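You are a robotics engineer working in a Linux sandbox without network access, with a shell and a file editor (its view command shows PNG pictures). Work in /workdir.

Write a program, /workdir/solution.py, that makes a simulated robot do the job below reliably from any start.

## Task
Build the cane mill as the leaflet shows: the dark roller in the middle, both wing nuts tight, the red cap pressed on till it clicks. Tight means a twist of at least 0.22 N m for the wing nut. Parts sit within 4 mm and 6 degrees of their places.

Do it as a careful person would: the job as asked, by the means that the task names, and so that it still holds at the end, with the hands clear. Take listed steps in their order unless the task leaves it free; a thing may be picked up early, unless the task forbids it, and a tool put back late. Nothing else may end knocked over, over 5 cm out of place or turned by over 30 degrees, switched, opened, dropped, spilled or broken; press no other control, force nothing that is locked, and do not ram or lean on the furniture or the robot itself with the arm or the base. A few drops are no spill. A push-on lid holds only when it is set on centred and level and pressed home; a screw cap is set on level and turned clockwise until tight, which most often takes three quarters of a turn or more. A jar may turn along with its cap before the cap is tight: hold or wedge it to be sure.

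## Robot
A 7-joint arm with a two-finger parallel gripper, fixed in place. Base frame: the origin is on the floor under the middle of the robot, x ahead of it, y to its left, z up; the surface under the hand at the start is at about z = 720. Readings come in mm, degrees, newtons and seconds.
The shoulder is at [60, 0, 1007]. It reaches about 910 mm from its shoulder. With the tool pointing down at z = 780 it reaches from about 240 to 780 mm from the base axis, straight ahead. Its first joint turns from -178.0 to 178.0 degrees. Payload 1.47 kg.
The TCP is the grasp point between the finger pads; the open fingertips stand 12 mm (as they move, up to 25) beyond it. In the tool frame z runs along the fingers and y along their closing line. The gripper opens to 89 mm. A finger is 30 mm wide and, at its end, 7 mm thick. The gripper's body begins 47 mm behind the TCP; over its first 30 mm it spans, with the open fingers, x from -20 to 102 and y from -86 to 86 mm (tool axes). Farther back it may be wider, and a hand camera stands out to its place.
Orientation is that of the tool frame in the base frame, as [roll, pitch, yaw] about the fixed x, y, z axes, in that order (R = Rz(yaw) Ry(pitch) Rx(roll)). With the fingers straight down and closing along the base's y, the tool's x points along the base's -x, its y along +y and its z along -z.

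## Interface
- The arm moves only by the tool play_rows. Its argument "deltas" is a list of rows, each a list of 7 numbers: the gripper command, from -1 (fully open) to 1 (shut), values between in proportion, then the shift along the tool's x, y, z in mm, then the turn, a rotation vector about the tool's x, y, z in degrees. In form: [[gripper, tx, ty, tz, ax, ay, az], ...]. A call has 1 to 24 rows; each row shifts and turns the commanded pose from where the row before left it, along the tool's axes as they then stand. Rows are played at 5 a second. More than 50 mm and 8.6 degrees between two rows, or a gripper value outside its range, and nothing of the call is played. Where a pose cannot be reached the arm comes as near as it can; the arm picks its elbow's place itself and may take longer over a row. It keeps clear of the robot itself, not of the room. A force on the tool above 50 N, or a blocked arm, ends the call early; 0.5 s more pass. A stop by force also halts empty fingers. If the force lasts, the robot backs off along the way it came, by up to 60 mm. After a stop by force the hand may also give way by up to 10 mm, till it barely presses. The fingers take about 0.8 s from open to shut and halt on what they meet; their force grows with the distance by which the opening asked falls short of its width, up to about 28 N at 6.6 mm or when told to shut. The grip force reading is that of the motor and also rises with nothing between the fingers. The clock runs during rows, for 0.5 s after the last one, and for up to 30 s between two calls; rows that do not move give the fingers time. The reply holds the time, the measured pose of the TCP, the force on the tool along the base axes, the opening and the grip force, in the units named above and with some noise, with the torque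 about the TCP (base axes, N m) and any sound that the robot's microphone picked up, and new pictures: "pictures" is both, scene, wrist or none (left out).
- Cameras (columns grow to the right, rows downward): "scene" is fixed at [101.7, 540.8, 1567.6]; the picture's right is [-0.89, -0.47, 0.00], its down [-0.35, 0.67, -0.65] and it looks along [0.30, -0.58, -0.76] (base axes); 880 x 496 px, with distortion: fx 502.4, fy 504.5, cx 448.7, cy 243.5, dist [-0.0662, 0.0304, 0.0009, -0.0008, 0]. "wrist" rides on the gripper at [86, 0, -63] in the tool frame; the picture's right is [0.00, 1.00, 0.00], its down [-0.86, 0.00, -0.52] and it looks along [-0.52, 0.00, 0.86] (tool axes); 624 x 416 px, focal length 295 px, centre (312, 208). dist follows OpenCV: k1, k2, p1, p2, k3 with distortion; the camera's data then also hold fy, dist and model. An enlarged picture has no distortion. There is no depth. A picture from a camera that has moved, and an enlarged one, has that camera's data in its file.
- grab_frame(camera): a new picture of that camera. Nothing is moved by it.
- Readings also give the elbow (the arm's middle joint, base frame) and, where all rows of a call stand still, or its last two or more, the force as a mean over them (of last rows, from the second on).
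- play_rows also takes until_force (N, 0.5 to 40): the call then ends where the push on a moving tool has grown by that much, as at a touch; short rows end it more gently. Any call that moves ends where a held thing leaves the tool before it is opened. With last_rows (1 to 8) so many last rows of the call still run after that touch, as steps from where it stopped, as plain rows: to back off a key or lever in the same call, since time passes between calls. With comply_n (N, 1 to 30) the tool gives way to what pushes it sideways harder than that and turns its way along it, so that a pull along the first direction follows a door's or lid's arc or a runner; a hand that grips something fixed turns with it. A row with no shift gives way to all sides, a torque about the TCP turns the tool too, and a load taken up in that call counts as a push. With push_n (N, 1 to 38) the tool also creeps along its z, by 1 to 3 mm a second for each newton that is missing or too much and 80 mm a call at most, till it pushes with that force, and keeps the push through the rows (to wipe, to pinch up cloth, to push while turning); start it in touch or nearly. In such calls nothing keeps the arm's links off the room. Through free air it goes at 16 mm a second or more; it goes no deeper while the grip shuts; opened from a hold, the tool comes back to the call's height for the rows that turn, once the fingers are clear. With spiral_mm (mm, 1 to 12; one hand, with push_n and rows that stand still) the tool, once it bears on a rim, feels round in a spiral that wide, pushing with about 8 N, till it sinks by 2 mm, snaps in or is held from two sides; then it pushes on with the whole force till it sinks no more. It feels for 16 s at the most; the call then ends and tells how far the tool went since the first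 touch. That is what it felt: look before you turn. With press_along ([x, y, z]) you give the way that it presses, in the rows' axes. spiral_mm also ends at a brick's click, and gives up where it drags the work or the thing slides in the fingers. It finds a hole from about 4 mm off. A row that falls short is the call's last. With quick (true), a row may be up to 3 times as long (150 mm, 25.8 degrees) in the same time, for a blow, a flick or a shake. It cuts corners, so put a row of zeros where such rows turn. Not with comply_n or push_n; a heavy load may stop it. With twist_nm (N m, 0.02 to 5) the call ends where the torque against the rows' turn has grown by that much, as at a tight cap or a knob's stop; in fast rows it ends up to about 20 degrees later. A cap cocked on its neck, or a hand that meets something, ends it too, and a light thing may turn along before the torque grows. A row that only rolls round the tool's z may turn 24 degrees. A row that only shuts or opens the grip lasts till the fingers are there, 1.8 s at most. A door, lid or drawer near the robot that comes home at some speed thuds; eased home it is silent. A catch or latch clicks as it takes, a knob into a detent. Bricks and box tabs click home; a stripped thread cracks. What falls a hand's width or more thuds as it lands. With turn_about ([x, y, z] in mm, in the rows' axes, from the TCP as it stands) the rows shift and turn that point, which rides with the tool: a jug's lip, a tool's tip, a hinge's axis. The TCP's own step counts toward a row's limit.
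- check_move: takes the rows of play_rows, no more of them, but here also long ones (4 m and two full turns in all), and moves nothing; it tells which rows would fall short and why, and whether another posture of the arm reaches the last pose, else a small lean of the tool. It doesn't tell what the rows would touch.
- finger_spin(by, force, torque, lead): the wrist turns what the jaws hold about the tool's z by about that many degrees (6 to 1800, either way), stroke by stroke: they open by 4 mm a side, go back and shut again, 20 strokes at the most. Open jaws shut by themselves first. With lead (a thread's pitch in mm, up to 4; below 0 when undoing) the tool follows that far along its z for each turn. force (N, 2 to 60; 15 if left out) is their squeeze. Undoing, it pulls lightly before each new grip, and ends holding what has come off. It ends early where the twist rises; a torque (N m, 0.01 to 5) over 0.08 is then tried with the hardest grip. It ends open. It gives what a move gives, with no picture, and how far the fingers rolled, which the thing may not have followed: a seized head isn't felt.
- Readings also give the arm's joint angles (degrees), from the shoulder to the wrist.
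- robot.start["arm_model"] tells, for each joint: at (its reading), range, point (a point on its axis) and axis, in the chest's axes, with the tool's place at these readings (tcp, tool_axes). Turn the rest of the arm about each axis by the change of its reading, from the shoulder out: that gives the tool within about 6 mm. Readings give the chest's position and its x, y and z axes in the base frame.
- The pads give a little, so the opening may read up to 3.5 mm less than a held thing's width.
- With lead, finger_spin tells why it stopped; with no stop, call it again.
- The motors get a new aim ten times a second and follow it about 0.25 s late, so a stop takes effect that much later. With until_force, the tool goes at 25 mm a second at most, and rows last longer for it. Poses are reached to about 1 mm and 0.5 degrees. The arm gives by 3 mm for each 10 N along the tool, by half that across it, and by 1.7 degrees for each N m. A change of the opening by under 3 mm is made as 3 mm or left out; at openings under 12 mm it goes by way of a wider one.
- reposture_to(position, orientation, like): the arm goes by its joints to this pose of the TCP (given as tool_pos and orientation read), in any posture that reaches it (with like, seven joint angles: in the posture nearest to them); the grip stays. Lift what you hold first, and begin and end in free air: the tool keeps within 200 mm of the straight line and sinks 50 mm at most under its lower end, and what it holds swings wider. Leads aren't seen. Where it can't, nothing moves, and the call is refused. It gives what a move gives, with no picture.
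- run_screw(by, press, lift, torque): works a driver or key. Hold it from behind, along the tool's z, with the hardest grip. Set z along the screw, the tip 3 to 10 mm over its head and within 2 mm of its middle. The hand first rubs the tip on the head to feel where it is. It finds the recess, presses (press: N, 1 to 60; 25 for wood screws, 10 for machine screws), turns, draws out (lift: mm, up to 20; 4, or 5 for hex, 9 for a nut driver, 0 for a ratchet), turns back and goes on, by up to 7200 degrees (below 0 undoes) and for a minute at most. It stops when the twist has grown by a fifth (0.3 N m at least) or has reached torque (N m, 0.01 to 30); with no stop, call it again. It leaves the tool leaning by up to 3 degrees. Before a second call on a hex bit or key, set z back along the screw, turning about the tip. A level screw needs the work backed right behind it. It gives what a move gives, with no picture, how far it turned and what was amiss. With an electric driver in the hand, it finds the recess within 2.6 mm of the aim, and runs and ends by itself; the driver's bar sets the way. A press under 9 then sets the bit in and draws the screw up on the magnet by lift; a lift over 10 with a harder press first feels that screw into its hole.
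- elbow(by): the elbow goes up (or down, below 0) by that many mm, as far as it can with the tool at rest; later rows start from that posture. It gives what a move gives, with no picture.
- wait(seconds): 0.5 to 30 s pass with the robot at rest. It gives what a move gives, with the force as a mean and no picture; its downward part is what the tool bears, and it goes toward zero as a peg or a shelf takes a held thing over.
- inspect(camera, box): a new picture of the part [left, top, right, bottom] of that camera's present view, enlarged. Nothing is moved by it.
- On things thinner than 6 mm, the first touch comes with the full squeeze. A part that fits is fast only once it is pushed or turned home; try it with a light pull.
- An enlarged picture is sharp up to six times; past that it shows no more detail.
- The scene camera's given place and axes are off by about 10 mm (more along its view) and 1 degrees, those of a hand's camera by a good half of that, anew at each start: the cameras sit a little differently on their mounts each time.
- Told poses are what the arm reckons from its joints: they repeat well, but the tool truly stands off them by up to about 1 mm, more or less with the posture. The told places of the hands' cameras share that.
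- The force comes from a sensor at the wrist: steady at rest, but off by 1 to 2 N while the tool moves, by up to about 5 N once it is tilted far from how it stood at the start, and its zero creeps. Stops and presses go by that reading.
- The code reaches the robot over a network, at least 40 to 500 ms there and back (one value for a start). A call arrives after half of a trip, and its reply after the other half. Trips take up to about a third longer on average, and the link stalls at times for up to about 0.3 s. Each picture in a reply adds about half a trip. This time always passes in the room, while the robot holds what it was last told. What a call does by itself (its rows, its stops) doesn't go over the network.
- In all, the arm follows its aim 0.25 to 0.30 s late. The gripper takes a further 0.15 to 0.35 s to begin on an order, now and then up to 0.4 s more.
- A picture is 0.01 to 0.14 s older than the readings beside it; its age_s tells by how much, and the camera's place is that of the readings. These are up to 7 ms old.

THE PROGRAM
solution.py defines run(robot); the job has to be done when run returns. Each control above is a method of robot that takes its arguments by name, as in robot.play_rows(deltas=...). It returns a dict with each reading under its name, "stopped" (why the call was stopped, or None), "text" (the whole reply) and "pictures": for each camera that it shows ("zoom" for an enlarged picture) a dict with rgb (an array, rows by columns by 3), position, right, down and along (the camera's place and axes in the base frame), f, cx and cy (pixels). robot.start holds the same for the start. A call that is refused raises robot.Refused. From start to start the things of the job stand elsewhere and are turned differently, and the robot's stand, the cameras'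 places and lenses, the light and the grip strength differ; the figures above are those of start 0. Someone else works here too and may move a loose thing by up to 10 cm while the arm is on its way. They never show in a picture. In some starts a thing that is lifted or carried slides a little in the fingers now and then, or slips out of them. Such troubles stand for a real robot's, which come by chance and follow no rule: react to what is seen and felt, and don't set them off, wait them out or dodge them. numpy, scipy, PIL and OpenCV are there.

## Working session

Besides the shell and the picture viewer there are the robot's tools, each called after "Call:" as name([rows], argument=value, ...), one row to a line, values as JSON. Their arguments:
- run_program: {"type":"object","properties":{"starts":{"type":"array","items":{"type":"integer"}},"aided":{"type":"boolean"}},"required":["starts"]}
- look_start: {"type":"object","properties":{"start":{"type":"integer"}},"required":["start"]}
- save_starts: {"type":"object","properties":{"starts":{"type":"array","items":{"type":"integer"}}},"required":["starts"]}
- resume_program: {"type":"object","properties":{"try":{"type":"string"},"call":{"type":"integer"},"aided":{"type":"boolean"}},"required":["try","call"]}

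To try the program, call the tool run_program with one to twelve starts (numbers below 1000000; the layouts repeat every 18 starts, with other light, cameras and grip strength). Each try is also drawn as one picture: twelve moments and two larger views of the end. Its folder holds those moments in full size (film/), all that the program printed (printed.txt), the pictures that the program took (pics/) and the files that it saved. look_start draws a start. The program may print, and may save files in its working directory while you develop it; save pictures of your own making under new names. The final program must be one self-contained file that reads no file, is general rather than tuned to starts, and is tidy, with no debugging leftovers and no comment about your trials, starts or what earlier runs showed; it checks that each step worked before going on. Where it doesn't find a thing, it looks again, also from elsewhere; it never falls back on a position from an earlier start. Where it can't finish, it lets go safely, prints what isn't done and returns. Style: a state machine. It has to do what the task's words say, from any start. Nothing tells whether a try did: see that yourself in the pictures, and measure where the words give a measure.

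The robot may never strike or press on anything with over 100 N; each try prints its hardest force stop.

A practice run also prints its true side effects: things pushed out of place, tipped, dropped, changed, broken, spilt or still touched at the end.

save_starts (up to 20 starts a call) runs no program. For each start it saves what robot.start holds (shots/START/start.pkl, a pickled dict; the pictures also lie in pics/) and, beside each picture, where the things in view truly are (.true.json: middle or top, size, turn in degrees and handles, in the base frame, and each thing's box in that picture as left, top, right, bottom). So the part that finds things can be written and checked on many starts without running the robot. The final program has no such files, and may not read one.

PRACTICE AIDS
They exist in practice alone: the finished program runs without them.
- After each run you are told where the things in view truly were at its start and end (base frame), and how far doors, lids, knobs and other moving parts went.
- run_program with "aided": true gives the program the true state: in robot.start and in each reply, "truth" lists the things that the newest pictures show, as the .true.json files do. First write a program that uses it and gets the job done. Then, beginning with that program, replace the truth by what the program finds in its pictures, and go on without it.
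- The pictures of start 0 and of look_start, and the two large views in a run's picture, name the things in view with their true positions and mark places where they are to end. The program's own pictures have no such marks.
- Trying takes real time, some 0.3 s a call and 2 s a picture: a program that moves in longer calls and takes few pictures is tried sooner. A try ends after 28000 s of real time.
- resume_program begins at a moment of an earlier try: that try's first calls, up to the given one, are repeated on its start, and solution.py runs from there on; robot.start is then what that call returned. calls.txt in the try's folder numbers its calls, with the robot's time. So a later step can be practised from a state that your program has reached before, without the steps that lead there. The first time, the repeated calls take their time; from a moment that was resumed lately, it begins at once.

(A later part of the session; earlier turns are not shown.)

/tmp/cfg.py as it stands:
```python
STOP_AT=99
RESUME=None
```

```bash
cd /workdir/dev; awk 'length>120' src/*.py; wc -l src/*.py; cat exp/e_fly.py; cat build.py; cat dbuild.py
```

```text
   271 src/10_geometry.py
   109 src/20_shapes.py
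   139 src/25_kinds.py
   210 src/30_vision.py
   375 src/35_finding.py
   249 src/40_arm.py
   387 src/45_planning.py
   658 src/50_job.py
  2398 total
CASES=[{'k': 0, 'top': [-132.0, 532.05, 997.29, 0.0, 0.0, 88.26], 'corner': [-132.0, 532.05, 997.29, -0.0, -0.0, 88.26], 'q': [-132.0, 10.9, 0.0, 98.4, -0.0, 70.6, 88.3], 'start': [-132.0, 532.05, 747.96, -0.0, -0.0, 88.26], 'path': [[-132.0, 532.05, 757.96, -0.0, -0.0, 88.26], [-132.0, 532.05, 767.96, -0.0, -0.0, 88.26], [-132.0, 532.05, 789.78, -0.0, -0.0, 88.26], [-132.0, 532.05, 811.61, -0.0, -0.0, 88.26], [-132.0, 532.05, 833.43, -0.0, -0.0, 88.26], [-132.0, 532.05, 833.43, 0.0, -0.0, 88.26], [-130.26, 528.8, 833.43, 0.0, 0.0, 84.15], [-128.52, 525.55, 849.19, 0.0, 0.0, 80.05], [-127.65, 523.79, 865.21, 0.0, 0.0, 77.99], [-126.78, 522.31, 881.23, 0.0, 0.0, 75.94], [-125.04, 519.06, 881.23, 0.0, 0.0, 71.84], [-123.3, 515.81, 881.23, 0.0, 0.0, 67.73], [-121.57, 512.56, 882.29, 0.0, 0.0, 63.63], [-119.83, 509.31, 887.19, 0.0, 0.0, 59.52], [-118.09, 506.06, 900.38, 0.0, 0.0, 55.42], [-116.35, 502.81, 900.38, 0.0, 0.0, 51.31], [-114.61, 499.57, 900.38, 0.0, 0.0, 47.2], [-112.87, 496.32, 898.69, 0.0, 0.0, 43.1], [-111.13, 493.07, 887.19, 0.0, 0.0, 38.99], [-110.26, 491.32, 873.94, 0.0, 0.0, 36.94], [-109.39, 489.82, 860.69, 0.0, 0.0, 34.89], [-108.52, 488.07, 842.41, 0.0, 0.0, 32.83], [-107.65, 486.57, 824.13, 0.0, 0.0, 30.78], [-106.79, 484.82, 812.55, 0.0, 0.0, 28.73], [-105.91, 483.32, 800.96, 0.0, 0.0, 26.68], [-104.17, 480.08, 800.83, 0.0, 0.0, 22.57], [-102.43, 476.83, 794.16, 0.0, 0.0, 18.47], [-100.7, 473.58, 780.99, 0.0, 0.0, 14.36], [-98.96, 470.33, 778.61, 0.0, 0.0, 10.26], [-97.22, 467.08, 778.61, 0.0, 0.0, 6.15], [-95.48, 463.83, 778.61, 0.0, 0.0, 2.04], [-93.74, 460.58, 778.61, 0.0, 0.0, -2.06], [-92.0, 457.34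, 778.61, -0.0, 0.0, -6.17], [-92.0, 457.34, 778.61, 6.63, 0.0, -6.17], [-92.0, 457.34, 778.61, 13.26, -0.0, -6.17], [-92.0, 457.34, 778.61, 19.88, -0.0, -6.17], [-92.0, 457.34, 778.61, 26.51, 0.0, -6.17], [-92.0, 457.34, 778.61, 33.14, -0.0, -6.17], [-92.0, 457.34, 778.61, 39.77, -0.0, -6.17], [-92.0, 457.34, 778.49, 46.4, -0.0, -6.17], [-92.0, 457.34, 777.92, 53.02, -0.0, -6.17], [-92.0, 457.34, 776.91, 59.65, -0.0, -6.17], [-92.0, 457.34, 775.48, 59.65, 6.45, -6.17], [-92.0, 457.34, 772.43, 59.65, 6.45, -6.17]], 'drop': [-92.0, 457.34, 750.43, 59.65, 6.45, -6.17]}, {'k': 1, 'top': [-111.89, 456.4, 998.95, 56.79, 4.85, -4.88], 'corner': [-111.89, 456.4, 998.95, 56.79, 4.85, -4.88], 'q': [-129.3, -18.9, 1.5, 160.6, -47.3, -24.3, 33.4], 'start': [-111.89, 456.4, 747.18, 56.79, 4.85, -4.88], 'path': [[-111.89, 456.4, 757.18, 56.79, 4.85, -4.88], [-111.89, 456.4, 767.18, 56.79, 4.85, -4.88], [-111.89, 456.4, 772.09, 56.79, 4.85, -4.88], [-111.89, 456.4, 774.87, 56.79, 4.85, -4.88], [-111.91, 458.84, 777.33, 50.15, 4.3, -4.56], [-111.94, 461.28, 779.35, 43.51, 3.75, -4.23], [-111.96, 463.73, 780.9, 36.86, 3.2, -3.91], [-111.99, 466.17, 781.96, 30.22, 2.65, -3.59], [-112.01, 468.61, 782.53, 23.58, 2.1, -3.26], [-112.04, 471.05, 782.59, 16.93, 1.55, -2.94], [-112.06, 473.49, 782.59, 10.29, 1.0, -2.61], [-112.09, 475.94, 782.59, 3.65, 0.45, -2.29], [-112.11, 478.38, 782.13, -3.0, -0.1, -1.96], [-112.11, 478.38, 781.18, -3.0, -0.1, -1.96], [-112.11, 478.38, 778.21, -3.0, -0.1, -1.96]], 'drop': [-112.11, 478.38, 756.21, -3.0, -0.1, -1.96]}, {'k': 2, 'top': [-110.11, 513.68, 998.39, 1.91, 4.07, 115.11], 'corner': [-110.11, 513.68, 998.39, 1.91, 4.07, 115.11], 'q': [-111.8, 5.9, 0.0, 105.1, 4.5, 67.2, 111.7], 'start': [-110.11, 513.68, 745.98, 1.91, 4.07, 115.11], 'path': [[-110.11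, 513.68, 755.98, 1.91, 4.07, 115.11], [-110.11, 513.68, 765.98, 1.91, 4.07, 115.11], [-110.11, 513.68, 770.87, 1.91, 4.07, 115.11], [-110.11, 513.68, 770.87, 1.91, 4.07, 115.11], [-110.32, 511.21, 771.09, -0.02, 3.66, 108.38], [-110.53, 508.74, 771.55, -1.95, 3.24, 101.65], [-110.74, 506.27, 772.03, -3.88, 2.82, 94.92], [-110.95, 503.8, 772.51, -5.81, 2.4, 88.19], [-111.16, 501.33, 772.95, -7.74, 1.98, 81.47], [-111.37, 498.86, 773.34, -9.67, 1.56, 74.74], [-111.58, 496.39, 773.63, -11.6, 1.15, 68.01], [-111.79, 493.92, 773.82, -13.53, 0.73, 61.28], [-112.0, 491.45, 773.88, -15.45, 0.31, 54.55], [-112.21, 488.98, 773.88, -17.38, -0.11, 47.82], [-112.42, 486.51, 773.88, -19.31, -0.53, 41.09], [-112.63, 484.03, 773.88, -21.24, -0.95, 34.36], [-112.84, 481.56, 773.88, -23.17, -1.36, 27.63], [-113.05, 479.09, 774.15, -25.1, -1.78, 20.91], [-113.26, 476.62, 774.39, -27.03, -2.2, 14.18], [-113.47, 474.15, 774.51, -28.96, -2.62, 7.45], [-113.68, 471.68, 774.64, -30.89, -3.04, 0.72], [-113.89, 469.21, 774.64, -32.82, -3.46, -6.01], [-113.89, 469.21, 774.64, -32.82, -3.46, -6.01], [-113.89, 469.21, 771.64, -32.82, -3.46, -6.01]], 'drop': [-113.89, 469.21, 749.64, -32.82, -3.46, -6.01]}, {'k': 4, 'top': [-132.0, 318.08, 998.95, -11.77, -55.77, 101.91], 'corner': [-132.0, 318.08, 998.95, -11.77, -55.77, 101.91], 'q': [-101.7, -5.0, 0.2, 127.9, -39.0, 100.3, 140.9], 'start': [-132.0, 318.08, 755.52, -11.77, -55.77, 101.91], 'path': [[-132.0, 318.08, 765.52, -11.77, -55.77, 101.91], [-132.0, 318.08, 775.52, -11.77, -55.77, 101.91], [-132.0, 318.08, 781.13, -11.77, -55.77, 101.91], [-132.0, 318.08, 782.3, -11.77, -55.77, 101.91], [-130.26, 325.99, 789.57, -11.25, -53.35, 97.61], [-128.52, 333.9, 797.54, -10.74, -50.92, 93.3], [-126.78, 341.81, 797.54, -10.23, -48.5, 88.99], [-125.04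, 349.72, 799.44, -9.72, -46.07, 84.69], [-123.3, 357.63, 806.46, -9.21, -43.65, 80.38], [-121.57, 365.54, 807.3, -8.7, -41.22, 76.07], [-119.83, 373.45, 807.84, -8.19, -38.8, 71.77], [-118.09, 381.36, 808.23, -7.67, -36.37, 67.46], [-116.35, 389.27, 808.23, -7.16, -33.95, 63.15], [-114.61, 397.18, 808.23, -6.65, -31.52, 58.85], [-112.87, 405.09, 806.42, -6.14, -29.1, 54.54], [-111.13, 413.0, 799.92, -5.63, -26.67, 50.23], [-109.39, 420.91, 790.14, -5.12, -24.25, 45.93], [-107.65, 428.82, 790.13, -4.6, -21.82, 41.62], [-105.91, 436.72, 790.04, -4.09, -19.4, 37.31], [-104.17, 444.63, 789.92, -3.58, -16.97, 33.01], [-102.43, 452.54, 789.87, -3.07, -14.55, 28.7], [-100.7, 460.45, 789.8, -2.56, -12.12, 24.39], [-98.96, 468.36, 789.73, -2.05, -9.7, 20.09], [-97.22, 476.27, 789.73, -1.53, -7.27, 15.78], [-95.48, 484.18, 789.73, -1.02, -4.85, 11.47], [-93.74, 492.09, 789.73, -0.51, -2.42, 7.17], [-92.0, 500.0, 789.73, 0.0, 0.0, 2.86], [-92.0, 502.8, 789.73, -6.59, 0.33, 2.86], [-92.0, 505.59, 787.9, -13.18, 0.66, 2.86], [-92.0, 508.39, 785.51, -19.78, 0.99, 2.86], [-92.0, 511.19, 782.58, -26.37, 1.32, 2.86], [-92.0, 513.99, 779.15, -32.96, 1.65, 2.86], [-92.0, 513.99, 772.32, -32.96, 1.65, 2.86]], 'drop': [-92.0, 513.99, 750.32, -32.96, 1.65, 2.86]}, {'k': 5, 'top': [-111.9, 466.16, 998.95, 56.87, -3.82, 3.84], 'corner': [-111.9, 466.16, 998.95, 56.87, -3.82, 3.84], 'q': [-98.0, -17.6, -1.3, 160.4, 37.8, -23.3, -26.6], 'start': [-111.9, 466.16, 747.7, 56.87, -3.82, 3.84], 'path': [[-111.9, 466.16, 757.7, 56.87, -3.82, 3.84], [-111.9, 466.16, 767.7, 56.87, -3.82, 3.84], [-111.9, 466.16, 772.7, 56.87, -3.82, 3.84], [-111.9, 466.16, 775.15, 56.87, -3.82, 3.84], [-111.91, 468.76, 777.22, 49.96, -3.39, 3.77], [-111.93, 471.36, 778.82, 43.05, -2.97, 3.7], [-111.94, 473.97, 781.57, 36.14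, -2.55, 3.63], [-111.96, 476.57, 784.01, 29.23, -2.12, 3.56], [-111.98, 479.17, 785.88, 22.32, -1.7, 3.49], [-111.99, 481.78, 787.15, 15.41, -1.28, 3.42], [-112.01, 484.38, 787.81, 8.5, -0.85, 3.35], [-112.02, 486.98, 787.84, 1.59, -0.43, 3.28], [-112.04, 489.59, 787.84, -5.32, -0.01, 3.21], [-112.06, 492.19, 787.84, -12.23, 0.42, 3.14], [-112.07, 494.79, 787.26, -19.14, 0.84, 3.07], [-112.09, 497.4, 786.05, -26.05, 1.26, 3.0], [-112.1, 500.0, 784.25, -32.96, 1.69, 2.93], [-112.1, 501.78, 781.87, -32.96, 1.69, 2.93], [-112.1, 501.78, 778.87, -32.96, 1.69, 2.93]], 'drop': [-112.1, 501.78, 756.87, -32.96, 1.69, 2.93]}, {'k': 6, 'top': [-118.26, 345.31, 998.95, 13.88, 55.28, -75.91], 'corner': [-118.26, 345.31, 998.95, 13.88, 55.28, -75.91], 'q': [-151.7, -16.8, -0.0, 141.2, 52.5, 85.5, -128.7], 'start': [-118.26, 345.31, 749.61, 13.88, 55.28, -75.91], 'path': [[-118.26, 345.31, 759.61, 13.88, 55.28, -75.91], [-118.26, 345.31, 769.61, 13.88, 55.28, -75.91], [-118.26, 345.31, 774.61, 13.88, 55.28, -75.91], [-118.26, 345.31, 776.39, 13.88, 55.28, -75.91], [-117.52, 353.84, 778.21, 11.12, 52.03, -71.44], [-116.79, 362.37, 779.75, 8.37, 48.78, -66.98], [-116.05, 370.9, 781.05, 5.61, 45.53, -62.51], [-115.31, 379.43, 782.1, 2.85, 42.28, -58.05], [-114.58, 387.96, 782.85, 0.09, 39.02, -53.58], [-113.84, 396.49, 783.47, -2.67, 35.77, -49.12], [-113.1, 405.02, 783.8, -5.42, 32.52, -44.65], [-112.37, 413.55, 783.83, -8.18, 29.27, -40.19], [-111.63, 422.08, 783.83, -10.94, 26.02, -35.72], [-110.9, 430.6, 783.83, -13.7, 22.76, -31.26], [-110.16, 439.13, 783.57, -16.45, 19.51, -26.79], [-109.42, 447.66, 783.04, -19.21, 16.26, -22.33], [-108.69, 456.19, 782.29, -21.97, 13.01, -17.86], [-107.95, 464.72, 781.33, -24.73, 9.76, -13.4], [-107.21, 473.25, 780.11, -27.48, 6.5, -8.93], [-106.48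, 481.78, 778.65, -30.24, 3.25, -4.47], [-105.74, 490.31, 776.97, -33.0, 0.0, 0.0], [-105.74, 490.31, 775.08, -33.0, 0.0, 0.0], [-105.74, 490.31, 772.08, -33.0, 0.0, 0.0]], 'drop': [-105.74, 490.31, 750.08, -33.0, 0.0, 0.0]}, {'k': 7, 'top': [-127.75, 387.16, 997.29, 0.0, 0.0, -131.06], 'corner': [-127.75, 387.16, 997.29, 0.0, 0.0, -131.06], 'q': [-127.8, -16.9, -0.0, 129.3, 0.0, 67.6, -131.1], 'start': [-127.75, 387.16, 744.96, 0.0, 0.0, -131.06], 'path': [[-127.75, 387.16, 754.96, 0.0, 0.0, -131.06], [-127.75, 387.16, 764.96, 0.0, 0.0, -131.06], [-127.75, 387.16, 787.13, 0.0, 0.0, -131.06], [-127.75, 387.16, 809.31, 0.0, 0.0, -131.06], [-127.75, 387.16, 809.31, -0.0, -0.0, -131.06], [-126.09, 388.89, 809.31, 3.16, -0.0, -124.17], [-124.43, 390.62, 808.47, 6.32, -0.0, -117.27], [-122.78, 392.35, 805.07, 9.47, -0.0, -110.37], [-121.12, 394.07, 785.51, 12.63, -0.0, -103.47], [-119.46, 395.8, 781.23, 15.79, -0.0, -96.57], [-117.8, 397.53, 780.43, 18.95, -0.0, -89.67], [-116.14, 399.26, 778.32, 22.11, -0.0, -82.78], [-114.49, 400.99, 775.07, 25.26, -0.0, -75.88], [-112.83, 402.72, 775.07, 28.42, -0.0, -68.98], [-111.17, 404.44, 775.07, 31.58, -0.0, -62.08], [-109.51, 406.17, 775.07, 34.74, -0.0, -55.18], [-107.86, 407.9, 775.07, 37.89, -0.0, -48.29], [-106.2, 409.63, 775.07, 41.05, -0.0, -41.39], [-104.54, 411.36, 775.07, 44.21, -0.0, -34.49], [-102.88, 413.09, 775.07, 47.37, -0.0, -27.59], [-101.22, 414.81, 775.07, 50.53, -0.0, -20.69], [-99.57, 416.54, 775.07, 53.68, -0.0, -13.8], [-97.91, 418.27, 774.91, 56.84, -0.0, -6.9], [-96.25, 420.0, 774.5, 60.0, -0.0, 0.0], [-96.25, 439.93, 773.87, 60.0, -0.0, 0.0], [-96.25, 459.86, 773.87, 60.0, -0.0, 0.0], [-96.25, 459.86, 770.93, 60.0, -0.0, 0.0]], 'drop': [-96.25, 459.86, 748.93, 60.0, -0.0, 0.0]}, {'k': 9, 'top': [-115.1, 600.0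, 998.95, 6.76, 56.6, -83.19], 'corner': [-115.1, 619.57, 998.95, 6.76, 56.6, -83.19], 'q': [-135.1, 31.1, 0.9, 83.0, 54.7, 86.5, -116.6], 'start': [-115.1, 619.57, 749.98, 6.76, 56.6, -83.19], 'path': [[-115.1, 619.57, 759.98, 6.76, 56.6, -83.19], [-115.1, 619.57, 769.98, 6.76, 56.6, -83.19], [-115.1, 619.57, 774.98, 6.76, 56.6, -83.19], [-115.1, 619.57, 776.42, 6.76, 56.6, -83.19], [-114.76, 611.85, 779.08, 4.56, 53.66, -78.21], [-114.41, 604.14, 781.67, 2.37, 50.71, -73.24], [-114.07, 596.42, 784.07, 0.17, 47.77, -68.26], [-113.72, 588.7, 786.39, -2.03, 44.83, -63.29], [-113.38, 580.99, 788.53, -4.23, 41.89, -58.31], [-113.03, 573.27, 790.45, -6.42, 38.95, -53.34], [-112.69, 565.55, 792.22, -8.62, 36.01, -48.36], [-112.34, 557.83, 793.69, -10.82, 33.07, -43.39], [-112.0, 550.12, 794.88, -13.02, 30.13, -38.41], [-111.66, 542.4, 795.8, -15.21, 27.18, -33.44], [-111.31, 534.68, 796.38, -17.41, 24.24, -28.47], [-110.97, 526.97, 796.61, -19.61, 21.3, -23.49], [-110.62, 519.25, 796.61, -21.81, 18.36, -18.52], [-110.28, 511.53, 796.61, -24.01, 15.42, -13.54], [-109.93, 503.81, 796.52, -26.2, 12.48, -8.57], [-109.59, 496.1, 796.06, -28.4, 9.54, -3.59], [-109.24, 488.38, 795.23, -30.6, 6.6, 1.38], [-108.9, 480.66, 794.03, -32.8, 3.65, 6.36], [-108.9, 480.66, 792.49, -32.8, 3.65, 6.36], [-108.9, 480.66, 789.49, -32.8, 3.65, 6.36]], 'drop': [-108.9, 480.66, 767.49, -32.8, 3.65, 6.36]}, {'k': 10, 'top': [-121.68, 600.0, 997.29, 0.0, 0.0, 20.11], 'corner': [-121.68, 679.72, 916.12, -0.0, -0.0, 20.11], 'q': [-121.7, 25.3, 0.0, 78.3, -0.0, 76.4, 20.1], 'start': [-121.68, 679.72, 744.96, -0.0, -0.0, 20.11], 'path': [[-121.68, 679.72, 754.96, -0.0, -0.0, 20.11], [-121.68, 679.72, 764.96, -0.0, -0.0, 20.11], [-121.68, 679.72, 769.96, -0.0, -0.0, 20.11], [-121.68, 679.72, 797.96, -0.0,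 -0.0, 20.11], [-119.92, 659.74, 797.96, -0.0, -0.0, 18.84], [-118.16, 639.76, 797.96, -0.0, -0.0, 17.57], [-116.4, 619.78, 797.96, -0.0, -0.0, 16.3], [-114.64, 599.79, 797.96, -0.0, -0.0, 15.03], [-112.88, 579.81, 797.96, -0.0, -0.0, 13.76], [-111.12, 559.83, 797.96, -0.0, -0.0, 12.49], [-109.36, 539.85, 791.16, -0.0, -0.0, 11.22], [-107.6, 519.87, 776.26, -0.0, -0.0, 9.94], [-105.84, 499.88, 776.26, -0.0, -0.0, 8.67], [-104.08, 479.9, 776.26, -0.0, -0.0, 7.4], [-102.32, 459.92, 776.26, -0.0, -0.0, 6.13], [-102.32, 459.92, 776.26, 6.63, -0.0, 6.13], [-102.32, 459.92, 776.26, 13.26, -0.0, 6.13], [-102.32, 459.92, 776.26, 19.89, -0.0, 6.13], [-102.32, 459.92, 776.26, 26.51, -0.0, 6.13], [-102.32, 459.92, 776.26, 33.14, -0.0, 6.13], [-102.32, 459.92, 776.26, 39.77, -0.0, 6.13], [-102.32, 459.92, 776.26, 46.4, -0.0, 6.13], [-102.32, 459.92, 775.91, 53.03, -0.0, 6.13], [-102.32, 459.92, 775.14, 59.66, -0.0, 6.13], [-102.32, 459.92, 773.97, 59.66, -6.41, 6.13], [-102.32, 459.92, 770.93, 59.66, -6.41, 6.13]], 'drop': [-102.32, 459.92, 748.93, 59.66, -6.41, 6.13]}, {'k': 11, 'top': [-111.81, 456.76, 1001.04, 55.56, -3.09, 7.98], 'corner': [-111.81, 456.76, 1001.04, 55.56, -3.09, 7.98], 'q': [-99.2, -20.6, 1.2, 160.5, 44.3, -19.7, -27.7], 'start': [-111.81, 456.76, 748.83, 55.56, -3.09, 7.98], 'path': [[-111.81, 456.76, 758.83, 55.56, -3.09, 7.98], [-111.81, 456.76, 768.83, 55.56, -3.09, 7.98], [-111.81, 456.76, 772.65, 55.56, -3.09, 7.98], [-111.81, 456.76, 775.36, 55.56, -3.09, 7.98], [-111.85, 459.16, 777.68, 49.06, -2.77, 6.54], [-111.89, 461.56, 779.57, 42.55, -2.46, 5.11], [-111.94, 463.96, 781.02, 36.05, -2.14, 3.68], [-111.98, 466.36, 782.0, 29.54, -1.83, 2.25], [-112.02, 468.76, 782.51, 23.03, -1.52, 0.82], [-112.06, 471.16, 782.54, 16.53, -1.2, -0.62], [-112.11, 473.55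, 782.54, 10.02, -0.89, -2.05], [-112.15, 475.95, 782.54, 3.52, -0.57, -3.48], [-112.19, 478.35, 782.1, -2.99, -0.26, -4.91], [-112.19, 478.35, 781.18, -2.99, -0.26, -4.91], [-112.19, 478.35, 778.21, -2.99, -0.26, -4.91]], 'drop': [-112.19, 478.35, 756.21, -2.99, -0.26, -4.91]}, {'k': 12, 'top': [-112.42, 474.33, 997.29, 0.0, 0.0, -152.72], 'corner': [-112.42, 474.33, 997.29, 0.0, 0.0, -152.72], 'q': [-112.4, -0.2, 0.0, 112.1, -0.0, 68.1, -152.7], 'start': [-112.42, 474.33, 745.1, 0.0, 0.0, -152.72], 'path': [[-112.42, 474.33, 75< truncated 71136 characters >6, 1.85, -17.13, -42.05], [-126.04, 425.82, 777.16, 1.85, -17.13, -42.05], [-126.04, 425.82, 803.4, 1.85, -17.13, -42.05], [-126.04, 425.82, 829.64, 1.85, -17.13, -42.05], [-126.04, 420.0, 829.64, 1.85, -17.13, -42.05], [-122.03, 420.0, 828.9, 1.59, -14.68, -36.94], [-120.02, 419.74, 807.69, 1.41, -13.45, -34.38], [-118.02, 420.0, 786.49, 1.32, -12.23, -31.82], [-114.01, 420.0, 786.49, 1.06, -9.79, -26.7], [-109.99, 420.0, 786.49, 0.79, -7.34, -21.59], [-105.98, 420.0, 786.49, 0.53, -4.89, -16.47], [-101.97, 420.0, 786.49, 0.26, -2.45, -11.36], [-97.96, 420.0, 786.49, -0.0, 0.0, -6.24], [-97.96, 420.0, 786.49, 6.3, -0.0, -6.24], [-97.96, 420.0, 786.49, 12.59, -0.0, -6.24], [-97.96, 420.0, 786.49, 18.89, -0.0, -6.24], [-97.96, 420.0, 786.36, 25.18, -0.0, -6.24], [-97.96, 420.0, 785.78, 31.48, -0.0, -6.24], [-97.96, 420.0, 784.71, 37.77, -0.0, -6.24], [-97.96, 420.0, 783.16, 44.07, -0.0, -6.24], [-97.96, 420.0, 781.14, 50.37, -0.0, -6.24], [-97.96, 420.0, 778.79, 56.66, 0.0, -6.24], [-97.96, 435.97, 776.45, 56.66, 3.1, -6.24], [-97.96, 451.93, 776.02, 56.66, 6.2, -6.24], [-97.96, 451.93, 772.5, 56.66, 6.2, -6.24]], 'drop': [-97.96, 451.93, 750.5, 56.66, 6.2, -6.24]}, {'k': 72, 'top': [-121.88, 326.31, 997.29, 0.0, 0.0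, 164.84], 'corner': [-121.88, 326.31, 997.29, -0.0, 0.0, 164.84], 'q': [-121.9, -29.4, 0.0, 139.4, 0.0, 70.0, 164.8], 'start': [-121.88, 326.31, 744.96, -0.0, 0.0, 164.84], 'path': [[-121.88, 326.31, 754.96, -0.0, 0.0, 164.84], [-121.88, 326.31, 764.96, -0.0, 0.0, 164.84], [-121.88, 326.31, 769.96, -0.0, 0.0, 164.84], [-121.88, 326.31, 769.96, -0.0, 0.0, 164.84], [-121.18, 331.08, 769.96, -0.0, 0.0, 158.74], [-120.47, 335.86, 769.96, -0.0, 0.0, 152.63], [-119.77, 340.63, 769.96, -0.0, 0.0, 146.52], [-119.06, 345.4, 769.96, -0.0, -0.0, 140.42], [-118.35, 350.17, 769.96, -0.0, -0.0, 134.31], [-117.65, 354.94, 769.96, -0.0, -0.0, 128.2], [-116.94, 359.71, 769.96, -0.0, -0.0, 122.1], [-116.24, 364.49, 769.96, -0.0, -0.0, 115.99], [-115.53, 369.26, 769.96, -0.0, -0.0, 109.89], [-114.82, 374.03, 769.96, -0.0, -0.0, 103.78], [-114.12, 378.8, 769.96, -0.0, -0.0, 97.67], [-113.41, 383.57, 769.96, -0.0, -0.0, 91.57], [-112.71, 388.34, 769.96, -0.0, -0.0, 85.46], [-112.0, 393.12, 769.96, -0.0, -0.0, 79.35], [-111.29, 397.89, 769.96, -0.0, -0.0, 73.25], [-110.59, 402.66, 769.96, -0.0, -0.0, 67.14], [-109.88, 407.43, 769.96, -0.0, -0.0, 61.04], [-109.18, 412.2, 769.96, 0.0, -0.0, 54.93], [-108.47, 416.97, 769.96, 0.0, -0.0, 48.82], [-107.76, 421.75, 769.96, 0.0, -0.0, 42.72], [-107.06, 426.52, 769.96, 0.0, -0.0, 36.61], [-106.35, 431.29, 769.96, 0.0, -0.0, 30.51], [-105.65, 436.06, 769.96, 0.0, -0.0, 24.4], [-104.94, 440.83, 769.96, 0.0, -0.0, 18.29], [-104.23, 445.6, 769.96, 0.0, -0.0, 12.19], [-103.53, 450.38, 769.96, 0.0, -0.0, 6.08], [-102.82, 455.15, 769.96, 0.0, -0.0, -0.03], [-102.12, 459.92, 771.82, 0.0, -0.0, -6.13], [-102.12, 459.92, 773.46, 6.63, 0.0, -6.13], [-102.12, 459.92, 774.72, 13.26, 0.0, -6.13], [-102.12, 459.92, 775.6, 19.89, 0.0, -6.13], [-102.12, 459.92, 776.1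, 26.51, 0.0, -6.13], [-102.12, 459.92, 776.18, 33.14, 0.0, -6.13], [-102.12, 459.92, 776.18, 39.77, 0.0, -6.13], [-102.12, 459.92, 776.18, 46.4, 0.0, -6.13], [-102.12, 459.92, 775.85, 53.03, 0.0, -6.13], [-102.12, 459.92, 775.11, 59.66, 0.0, -6.13], [-102.12, 459.92, 773.96, 59.66, 6.41, -6.13], [-102.12, 459.92, 770.93, 59.66, 6.41, -6.13]], 'drop': [-102.12, 459.92, 748.93, 59.66, 6.41, -6.13]}, {'k': 74, 'top': [-110.68, 506.82, 998.39, 4.38, -1.03, 13.22], 'corner': [-110.68, 506.82, 998.39, 4.38, -1.03, 13.22], 'q': [-110.3, 2.7, 0.0, 109.7, -1.2, 63.3, 14.1], 'start': [-110.68, 506.82, 745.98, 4.38, -1.03, 13.22], 'path': [[-110.68, 506.82, 755.98, 4.38, -1.03, 13.22], [-110.68, 506.82, 765.98, 4.38, -1.03, 13.22], [-110.68, 506.82, 770.87, 4.38, -1.03, 13.22], [-110.68, 506.82, 770.87, 4.38, -1.03, 13.22], [-110.83, 504.75, 771.14, 2.99, -2.4, 19.65], [-110.97, 502.68, 771.61, 1.59, -3.77, 26.07], [-111.12, 500.6, 772.08, 0.2, -5.14, 32.5], [-111.27, 498.53, 772.53, -1.2, -6.51, 38.93], [-111.41, 496.46, 772.95, -2.6, -7.87, 45.36], [-111.56, 494.38, 773.3, -3.99, -9.24, 51.79], [-111.71, 492.31, 773.57, -5.39, -10.61, 58.21], [-111.85, 490.24, 773.73, -6.78, -11.98, 64.64], [-112.0, 488.16, 773.76, -8.18, -13.35, 71.07], [-112.15, 486.09, 773.76, -9.57, -14.72, 77.5], [-112.29, 484.02, 773.76, -10.97, -16.09, 83.93], [-112.44, 481.94, 773.76, -12.36, -17.46, 90.36], [-112.59, 479.87, 773.85, -13.76, -18.83, 96.78], [-112.73, 477.8, 774.13, -15.15, -20.2, 103.21], [-112.88, 475.72, 774.31, -16.55, -21.57, 109.64], [-113.03, 473.65, 774.45, -17.94, -22.93, 116.07], [-113.17, 471.57, 774.64, -19.34, -24.3, 122.5], [-113.32, 469.5, 774.64, -20.73, -25.67, 128.92], [-113.32, 469.5, 774.64, -20.73, -25.67, 128.92], [-113.32, 469.5, 771.64, -20.73, -25.67, 128.92]], 'drop':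 [-113.32, 469.5, 749.64, -20.73, -25.67, 128.92]}, {'k': 75, 'top': [-112.15, 462.95, 997.29, 0.0, 0.0, 129.22], 'corner': [-112.15, 462.95, 997.29, -0.0, 0.0, 129.22], 'q': [-112.2, -2.3, 0.0, 114.5, 0.0, 67.8, 129.2], 'start': [-112.15, 462.95, 745.1, -0.0, 0.0, 129.22], 'path': [[-112.15, 462.95, 755.1, -0.0, 0.0, 129.22], [-112.15, 462.95, 765.1, -0.0, 0.0, 129.22], [-112.15, 462.95, 770.02, -0.0, 0.0, 129.22], [-112.15, 462.95, 770.78, 0.0, 0.0, 129.22], [-112.14, 462.8, 771.59, 2.86, 0.1, 122.97], [-112.12, 462.65, 772.42, 5.71, 0.2, 116.72], [-112.11, 462.5, 773.21, 8.57, 0.31, 110.47], [-112.09, 462.35, 773.95, 11.42, 0.41, 104.22], [-112.08, 462.2, 774.59, 14.28, 0.51, 97.97], [-112.07, 462.06, 775.17, 17.13, 0.61, 91.72], [-112.05, 461.91, 775.64, 19.99, 0.71, 85.46], [-112.04, 461.76, 775.94, 22.84, 0.82, 79.21], [-112.02, 461.61, 776.04, 25.7, 0.92, 72.96], [-112.01, 461.46, 776.04, 28.55, 1.02, 66.71], [-111.99, 461.31, 776.04, 31.41, 1.12, 60.46], [-111.98, 461.17, 775.9, 34.26, 1.22, 54.21], [-111.96, 461.02, 775.52, 37.12, 1.32, 47.96], [-111.95, 460.87, 775.02, 39.97, 1.43, 41.71], [-111.93, 460.72, 775.02, 42.83, 1.53, 35.46], [-111.92, 460.57, 775.02, 45.69, 1.63, 29.21], [-111.91, 460.42, 775.02, 48.54, 1.73, 22.96], [-111.89, 460.27, 775.02, 51.4, 1.83, 16.71], [-111.88, 460.13, 774.99, 54.25, 1.94, 10.46], [-111.86, 459.98, 774.86, 57.11, 2.04, 4.21], [-111.85, 459.83, 774.48, 59.96, 2.14, -2.04], [-111.85, 459.83, 773.92, 59.96, 2.14, -2.04], [-111.85, 459.83, 770.95, 59.96, 2.14, -2.04]], 'drop': [-111.85, 459.83, 748.95, 59.96, 2.14, -2.04]}, {'k': 76, 'top': [-109.06, 494.9, 997.29, 0.0, 0.0, -54.59], 'corner': [-109.06, 494.9, 997.29, 0.0, -0.0, -54.59], 'q': [-109.1, 3.8, 0.0, 107.4, 0.0, 68.8, -54.6], 'start': [-109.06, 494.9, 745.1, 0.0, -0.0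, -54.59], 'path': [[-109.06, 494.9, 755.1, 0.0, -0.0, -54.59], [-109.06, 494.9, 765.1, 0.0, -0.0, -54.59], [-109.06, 494.9, 770.02, 0.0, -0.0, -54.59], [-109.06, 494.9, 771.0, 0.0, -0.0, -54.59], [-109.55, 491.98, 772.04, 5.0, 0.18, -50.22], [-110.04, 489.05, 773.05, 9.99, 0.36, -45.84], [-110.53, 486.13, 773.97, 14.99, 0.54, -41.46], [-111.02, 483.21, 774.76, 19.99, 0.71, -37.08], [-111.51, 480.29, 775.39, 24.98, 0.89, -32.7], [-112.0, 477.36, 775.8, 29.98, 1.07, -28.32], [-112.49, 474.44, 775.99, 34.98, 1.25, -23.94], [-112.98, 471.52, 775.99, 39.97, 1.43, -19.56], [-113.47, 468.6, 775.99, 44.97, 1.61, -15.18], [-113.96, 465.67, 775.9, 49.97, 1.78, -10.8], [-114.45, 462.75, 775.53, 54.96, 1.96, -6.42], [-114.94, 459.83, 774.87, 59.96, 2.14, -2.04], [-114.94, 459.83, 773.92, 59.96, 2.14, -2.04], [-114.94, 459.83, 770.95, 59.96, 2.14, -2.04]], 'drop': [-114.94, 459.83, 748.95, 59.96, 2.14, -2.04]}, {'k': 77, 'top': [-113.75, 434.77, 998.95, -33.45, -46.15, 125.93], 'corner': [-113.75, 434.77, 998.95, -33.45, -46.15, 125.93], 'q': [-95.2, 27.2, -0.1, 85.2, -32.5, 115.0, 143.6], 'start': [-113.75, 434.77, 749.61, -33.45, -46.15, 125.93], 'path': [[-113.75, 434.77, 759.61, -33.45, -46.15, 125.93], [-113.75, 434.77, 769.61, -33.45, -46.15, 125.93], [-113.75, 434.77, 774.61, -33.45, -46.15, 125.93], [-113.75, 434.77, 775.44, -33.45, -46.15, 125.93], [-113.59, 437.3, 776.26, -33.43, -44.05, 120.21], [-113.44, 439.82, 777.02, -33.41, -41.96, 114.49], [-113.28, 442.35, 777.64, -33.39, -39.86, 108.76], [-113.12, 444.87, 778.31, -33.37, -37.76, 103.04], [-112.96, 447.39, 778.87, -33.35, -35.66, 97.31], [-112.8, 449.92, 779.28, -33.33, -33.57, 91.59], [-112.64, 452.44, 779.59, -33.31, -31.47, 85.86], [-112.48, 454.97, 779.88, -33.29, -29.37, 80.14], [-112.32, 457.49, 780.07, -33.27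, -27.27, 74.42], [-112.16, 460.02, 780.15, -33.25, -25.17, 68.69], [-112.0, 462.54, 780.15, -33.23, -23.08, 62.97], [-111.84, 465.07, 780.15, -33.2, -20.98, 57.24], [-111.68, 467.59, 780.11, -33.18, -18.88, 51.52], [-111.52, 470.12, 779.94, -33.16, -16.78, 45.79], [-111.36, 472.64, 779.72, -33.14, -14.68, 40.07], [-111.2, 475.17, 779.43, -33.12, -12.59, 34.35], [-111.04, 477.69, 779.03, -33.1, -10.49, 28.62], [-110.88, 480.22, 778.53, -33.08, -8.39, 22.9], [-110.72, 482.74, 777.97, -33.06, -6.29, 17.17], [-110.56, 485.27, 777.32, -33.04, -4.2, 11.45], [-110.41, 487.79, 776.62, -33.02, -2.1, 5.72], [-110.25, 490.31, 775.87, -33.0, 0.0, 0.0], [-110.25, 490.31, 775.08, -33.0, 0.0, 0.0], [-110.25, 490.31, 772.08, -33.0, 0.0, 0.0]], 'drop': [-110.25, 490.31, 750.08, -33.0, 0.0, 0.0]}, {'k': 78, 'top': [-132.0, 301.56, 997.29, 0.0, 0.0, -110.94], 'corner': [-132.0, 301.56, 997.29, 0.0, 0.0, -110.94], 'q': [-132.0, -34.8, -0.0, 143.0, 0.0, 71.8, -111.0], 'start': [-132.0, 301.56, 744.96, 0.0, 0.0, -110.94], 'path': [[-132.0, 301.56, 754.96, 0.0, 0.0, -110.94], [-132.0, 301.56, 764.96, 0.0, 0.0, -110.94], [-132.0, 301.56, 786.26, 0.0, 0.0, -110.94], [-132.0, 301.56, 786.26, -0.0, -0.0, -110.94], [-129.5, 311.46, 786.26, 3.75, -0.0, -104.01], [-127.0, 321.35, 775.27, 7.5, -0.0, -97.07], [-124.5, 331.24, 775.27, 11.25, -0.0, -90.14], [-122.0, 341.14, 775.27, 15.0, -0.0, -83.21], [-119.5, 351.03, 775.27, 18.75, -0.0, -76.27], [-117.0, 360.93, 775.27, 22.5, -0.0, -69.34], [-114.5, 370.82, 775.27, 26.25, -0.0, -62.41], [-112.0, 380.71, 775.27, 30.0, -0.0, -55.47], [-109.5, 390.61, 775.27, 33.75, -0.0, -48.54], [-107.0, 400.5, 775.27, 37.5, -0.0, -41.6], [-104.5, 410.39, 775.27, 41.25, -0.0, -34.67], [-102.0, 420.29, 775.27, 45.0, -0.0, -27.74], [-99.5, 430.18, 775.27, 48.75, -0.0, -20.8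], [-97.0, 440.08, 775.27, 52.5, -0.0, -13.87], [-94.5, 449.97, 775.07, 56.25, -0.0, -6.93], [-92.0, 459.86, 774.6, 60.0, -0.0, 0.0], [-92.0, 459.86, 773.87, 60.0, -0.0, 0.0], [-92.0, 459.86, 770.93, 60.0, -0.0, 0.0]], 'drop': [-92.0, 459.86, 748.93, 60.0, -0.0, 0.0]}, {'k': 79, 'top': [-112.2, 420.3, 998.73, 57.86, -4.06, 4.01], 'corner': [-112.2, 420.3, 998.73, 57.86, -4.06, 4.01], 'q': [-95.1, -27.1, 0.9, 167.7, 49.0, -24.4, -33.9], 'start': [-112.2, 420.3, 748.0, 57.86, -4.06, 4.01], 'path': [[-112.2, 420.3, 758.0, 57.86, -4.06, 4.01], [-112.2, 420.3, 768.0, 57.86, -4.06, 4.01], [-112.2, 420.3, 772.95, 57.86, -4.06, 4.01], [-112.2, 420.3, 775.2, 57.86, -4.06, 4.01], [-112.16, 428.07, 777.03, 51.07, -3.6, 3.91], [-112.12, 435.84, 778.4, 44.29, -3.15, 3.8], [-112.08, 443.61, 779.31, 37.5, -2.69, 3.7], [-112.04, 451.38, 779.73, 30.72, -2.23, 3.59], [-112.0, 459.16, 779.73, 23.94, -1.77, 3.48], [-111.96, 466.93, 779.73, 17.15, -1.32, 3.38], [-111.92, 474.7, 779.66, 10.37, -0.86, 3.27], [-111.88, 482.47, 779.11, 3.58, -0.4, 3.16], [-111.84, 490.24, 778.08, -3.2, 0.06, 3.06], [-111.8, 498.01, 776.58, -9.99, 0.51, 2.95], [-111.8, 498.01, 774.64, -9.99, 0.51, 2.95], [-111.8, 498.01, 771.64, -9.99, 0.51, 2.95]], 'drop': [-111.8, 498.01, 749.64, -9.99, 0.51, 2.95]}, {'k': 81, 'top': [-127.38, 383.39, 1001.59, 19.89, -26.33, -127.07], 'corner': [-127.38, 383.39, 1001.59, 19.89, -26.33, -127.07], 'q': [-111.9, -28.3, -0.5, 144.7, -37.7, 56.3, -92.6], 'start': [-127.38, 383.39, 749.64, 19.89, -26.33, -127.07], 'path': [[-127.38, 383.39, 759.64, 19.89, -26.33, -127.07], [-127.38, 383.39, 769.64, 19.89, -26.33, -127.07], [-127.38, 383.39, 792.43, 19.89, -26.33, -127.07], [-127.38, 383.39, 815.21, 19.89, -26.33, -127.07], [-127.38, 383.39, 815.98, 19.89, -26.33, -127.07], [-125.01,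 386.21, 815.98, 18.36, -24.3, -118.82], [-122.64, 389.02, 815.98, 16.83, -22.28, -110.57], [-120.28, 391.84, 812.82, 15.3, -20.25, -102.32], [-117.91, 394.65, 790.02, 13.77, -18.23, -94.07], [-115.55, 397.47, 783.63, 12.24, -16.2, -85.81], [-113.18, 400.29, 783.63, 10.71, -14.18, -77.56], [-110.82, 403.1, 783.63, 9.18, -12.15, -69.31], [-108.45, 405.92, 783.63, 7.65, -10.13, -61.06], [-106.09, 408.74, 783.63, 6.12, -8.1, -52.8], [-103.72, 411.55, 783.63, 4.59, -6.08, -44.55], [-101.36, 414.37, 783.63, 3.06, -4.05, -36.3], [-98.99, 417.18, 783.63, 1.53, -2.03, -28.05], [-96.62, 420.0, 783.63, -0.0, 0.0, -19.8], [-96.62, 427.57, 783.63, 5.95, 0.07, -19.8], [-96.62, 435.13, 783.63, 11.9, 0.13, -19.8], [-96.62, 442.7, 783.56, 17.85, 0.2, -19.8], [-96.62, 450.27, 783.09, 23.8, 0.27, -19.8], [-96.62, 457.84, 782.21, 29.75, 0.34, -19.8], [-96.62, 457.84, 777.96, 29.75, 0.34, -19.8]], 'drop': [-96.62, 457.84, 755.96, 29.75, 0.34, -19.8]}]
def EXPERIMENT(j):
    arm=j.arm; arm.set_jaws(40); P=lambda p:polar_pose(*p)
    arm.reposture(polar_pose(-70,450,1100,0,0,0)); home=polar_pose(-112,450,1100,0,0,0)
    f=open('fly.txt','w'); J=lambda:str(arm.joints.round().astype(int).tolist())
    for c in CASES:
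        arm.reposture(home); top,corner,start,drop=(P(c[n]) for n in('top','corner','start','drop'))
        arm.reposture(top,np.array(c['q'])); s=arm.follow(between(top,corner)+between(corner,start),rest=2)
        path=[P(p) for p in c['path']]; A=arm.kinematics.track([start,*path],arm.joints)
        t=f"{c['k']} {np.array(c['start'][1:]).round()} -> {np.array(c['drop'][1:]).round()} q0 {J()} {s or ''} track {A is not None}"
        s=arm.follow(path,rest=2); t+=f" end {J()} ez {arm.reply['elbow'][2]:.0f} {s or ''}"
        s=arm.move(drop,step=8); t+=f" drop {J()} {s or ''}"
        w=j.world.way_up(arm.aim,HOVER,[],None,arm.joints) or j.world.way_up(arm.aim,HOVER,[],None,arm.joints,0.)
        s=arm.follow(between(arm.aim,w.corner)+between(w.corner,w.top)) if w else 'NOWAY'
        f.write(t+f" up {J()} {s or ''}\n"); f.flush()
        if s: j.get_clear()
# usage: build.py [upto] [extra files...]  -> /workdir/solution.py
import sys,glob,os
here=os.path.dirname(os.path.abspath(__file__))
upto=int(sys.argv[1]) if len(sys.argv)>1 else 99
s=''.join(open(f).read() for f in sorted(glob.glob(here+'/src/*.py')) if int(os.path.basename(f)[:2])<=upto)
for f in sys.argv[2:]: s+='\n'+open(f).read()
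s=s.rstrip()+'\n'
compile(s,'solution.py','exec')
open('/workdir/solution.py','w').write(s); print(len(s.splitlines()),'lines')
# usage: dbuild.py stop_at [snapshot|-] [extra files]
import sys,subprocess,base64,os
os.chdir('/workdir/dev')
snap=sys.argv[2] if len(sys.argv)>2 and sys.argv[2]!='-' else None
open('/tmp/cfg.py','w').write(f"STOP_AT={sys.argv[1]}\nRESUME={base64.b64encode(open(snap,'rb').read()) if snap else None!r}\n")
subprocess.run(['python','build.py','99','/tmp/cfg.py','exp/harness.py',*sys.argv[3:]])
```

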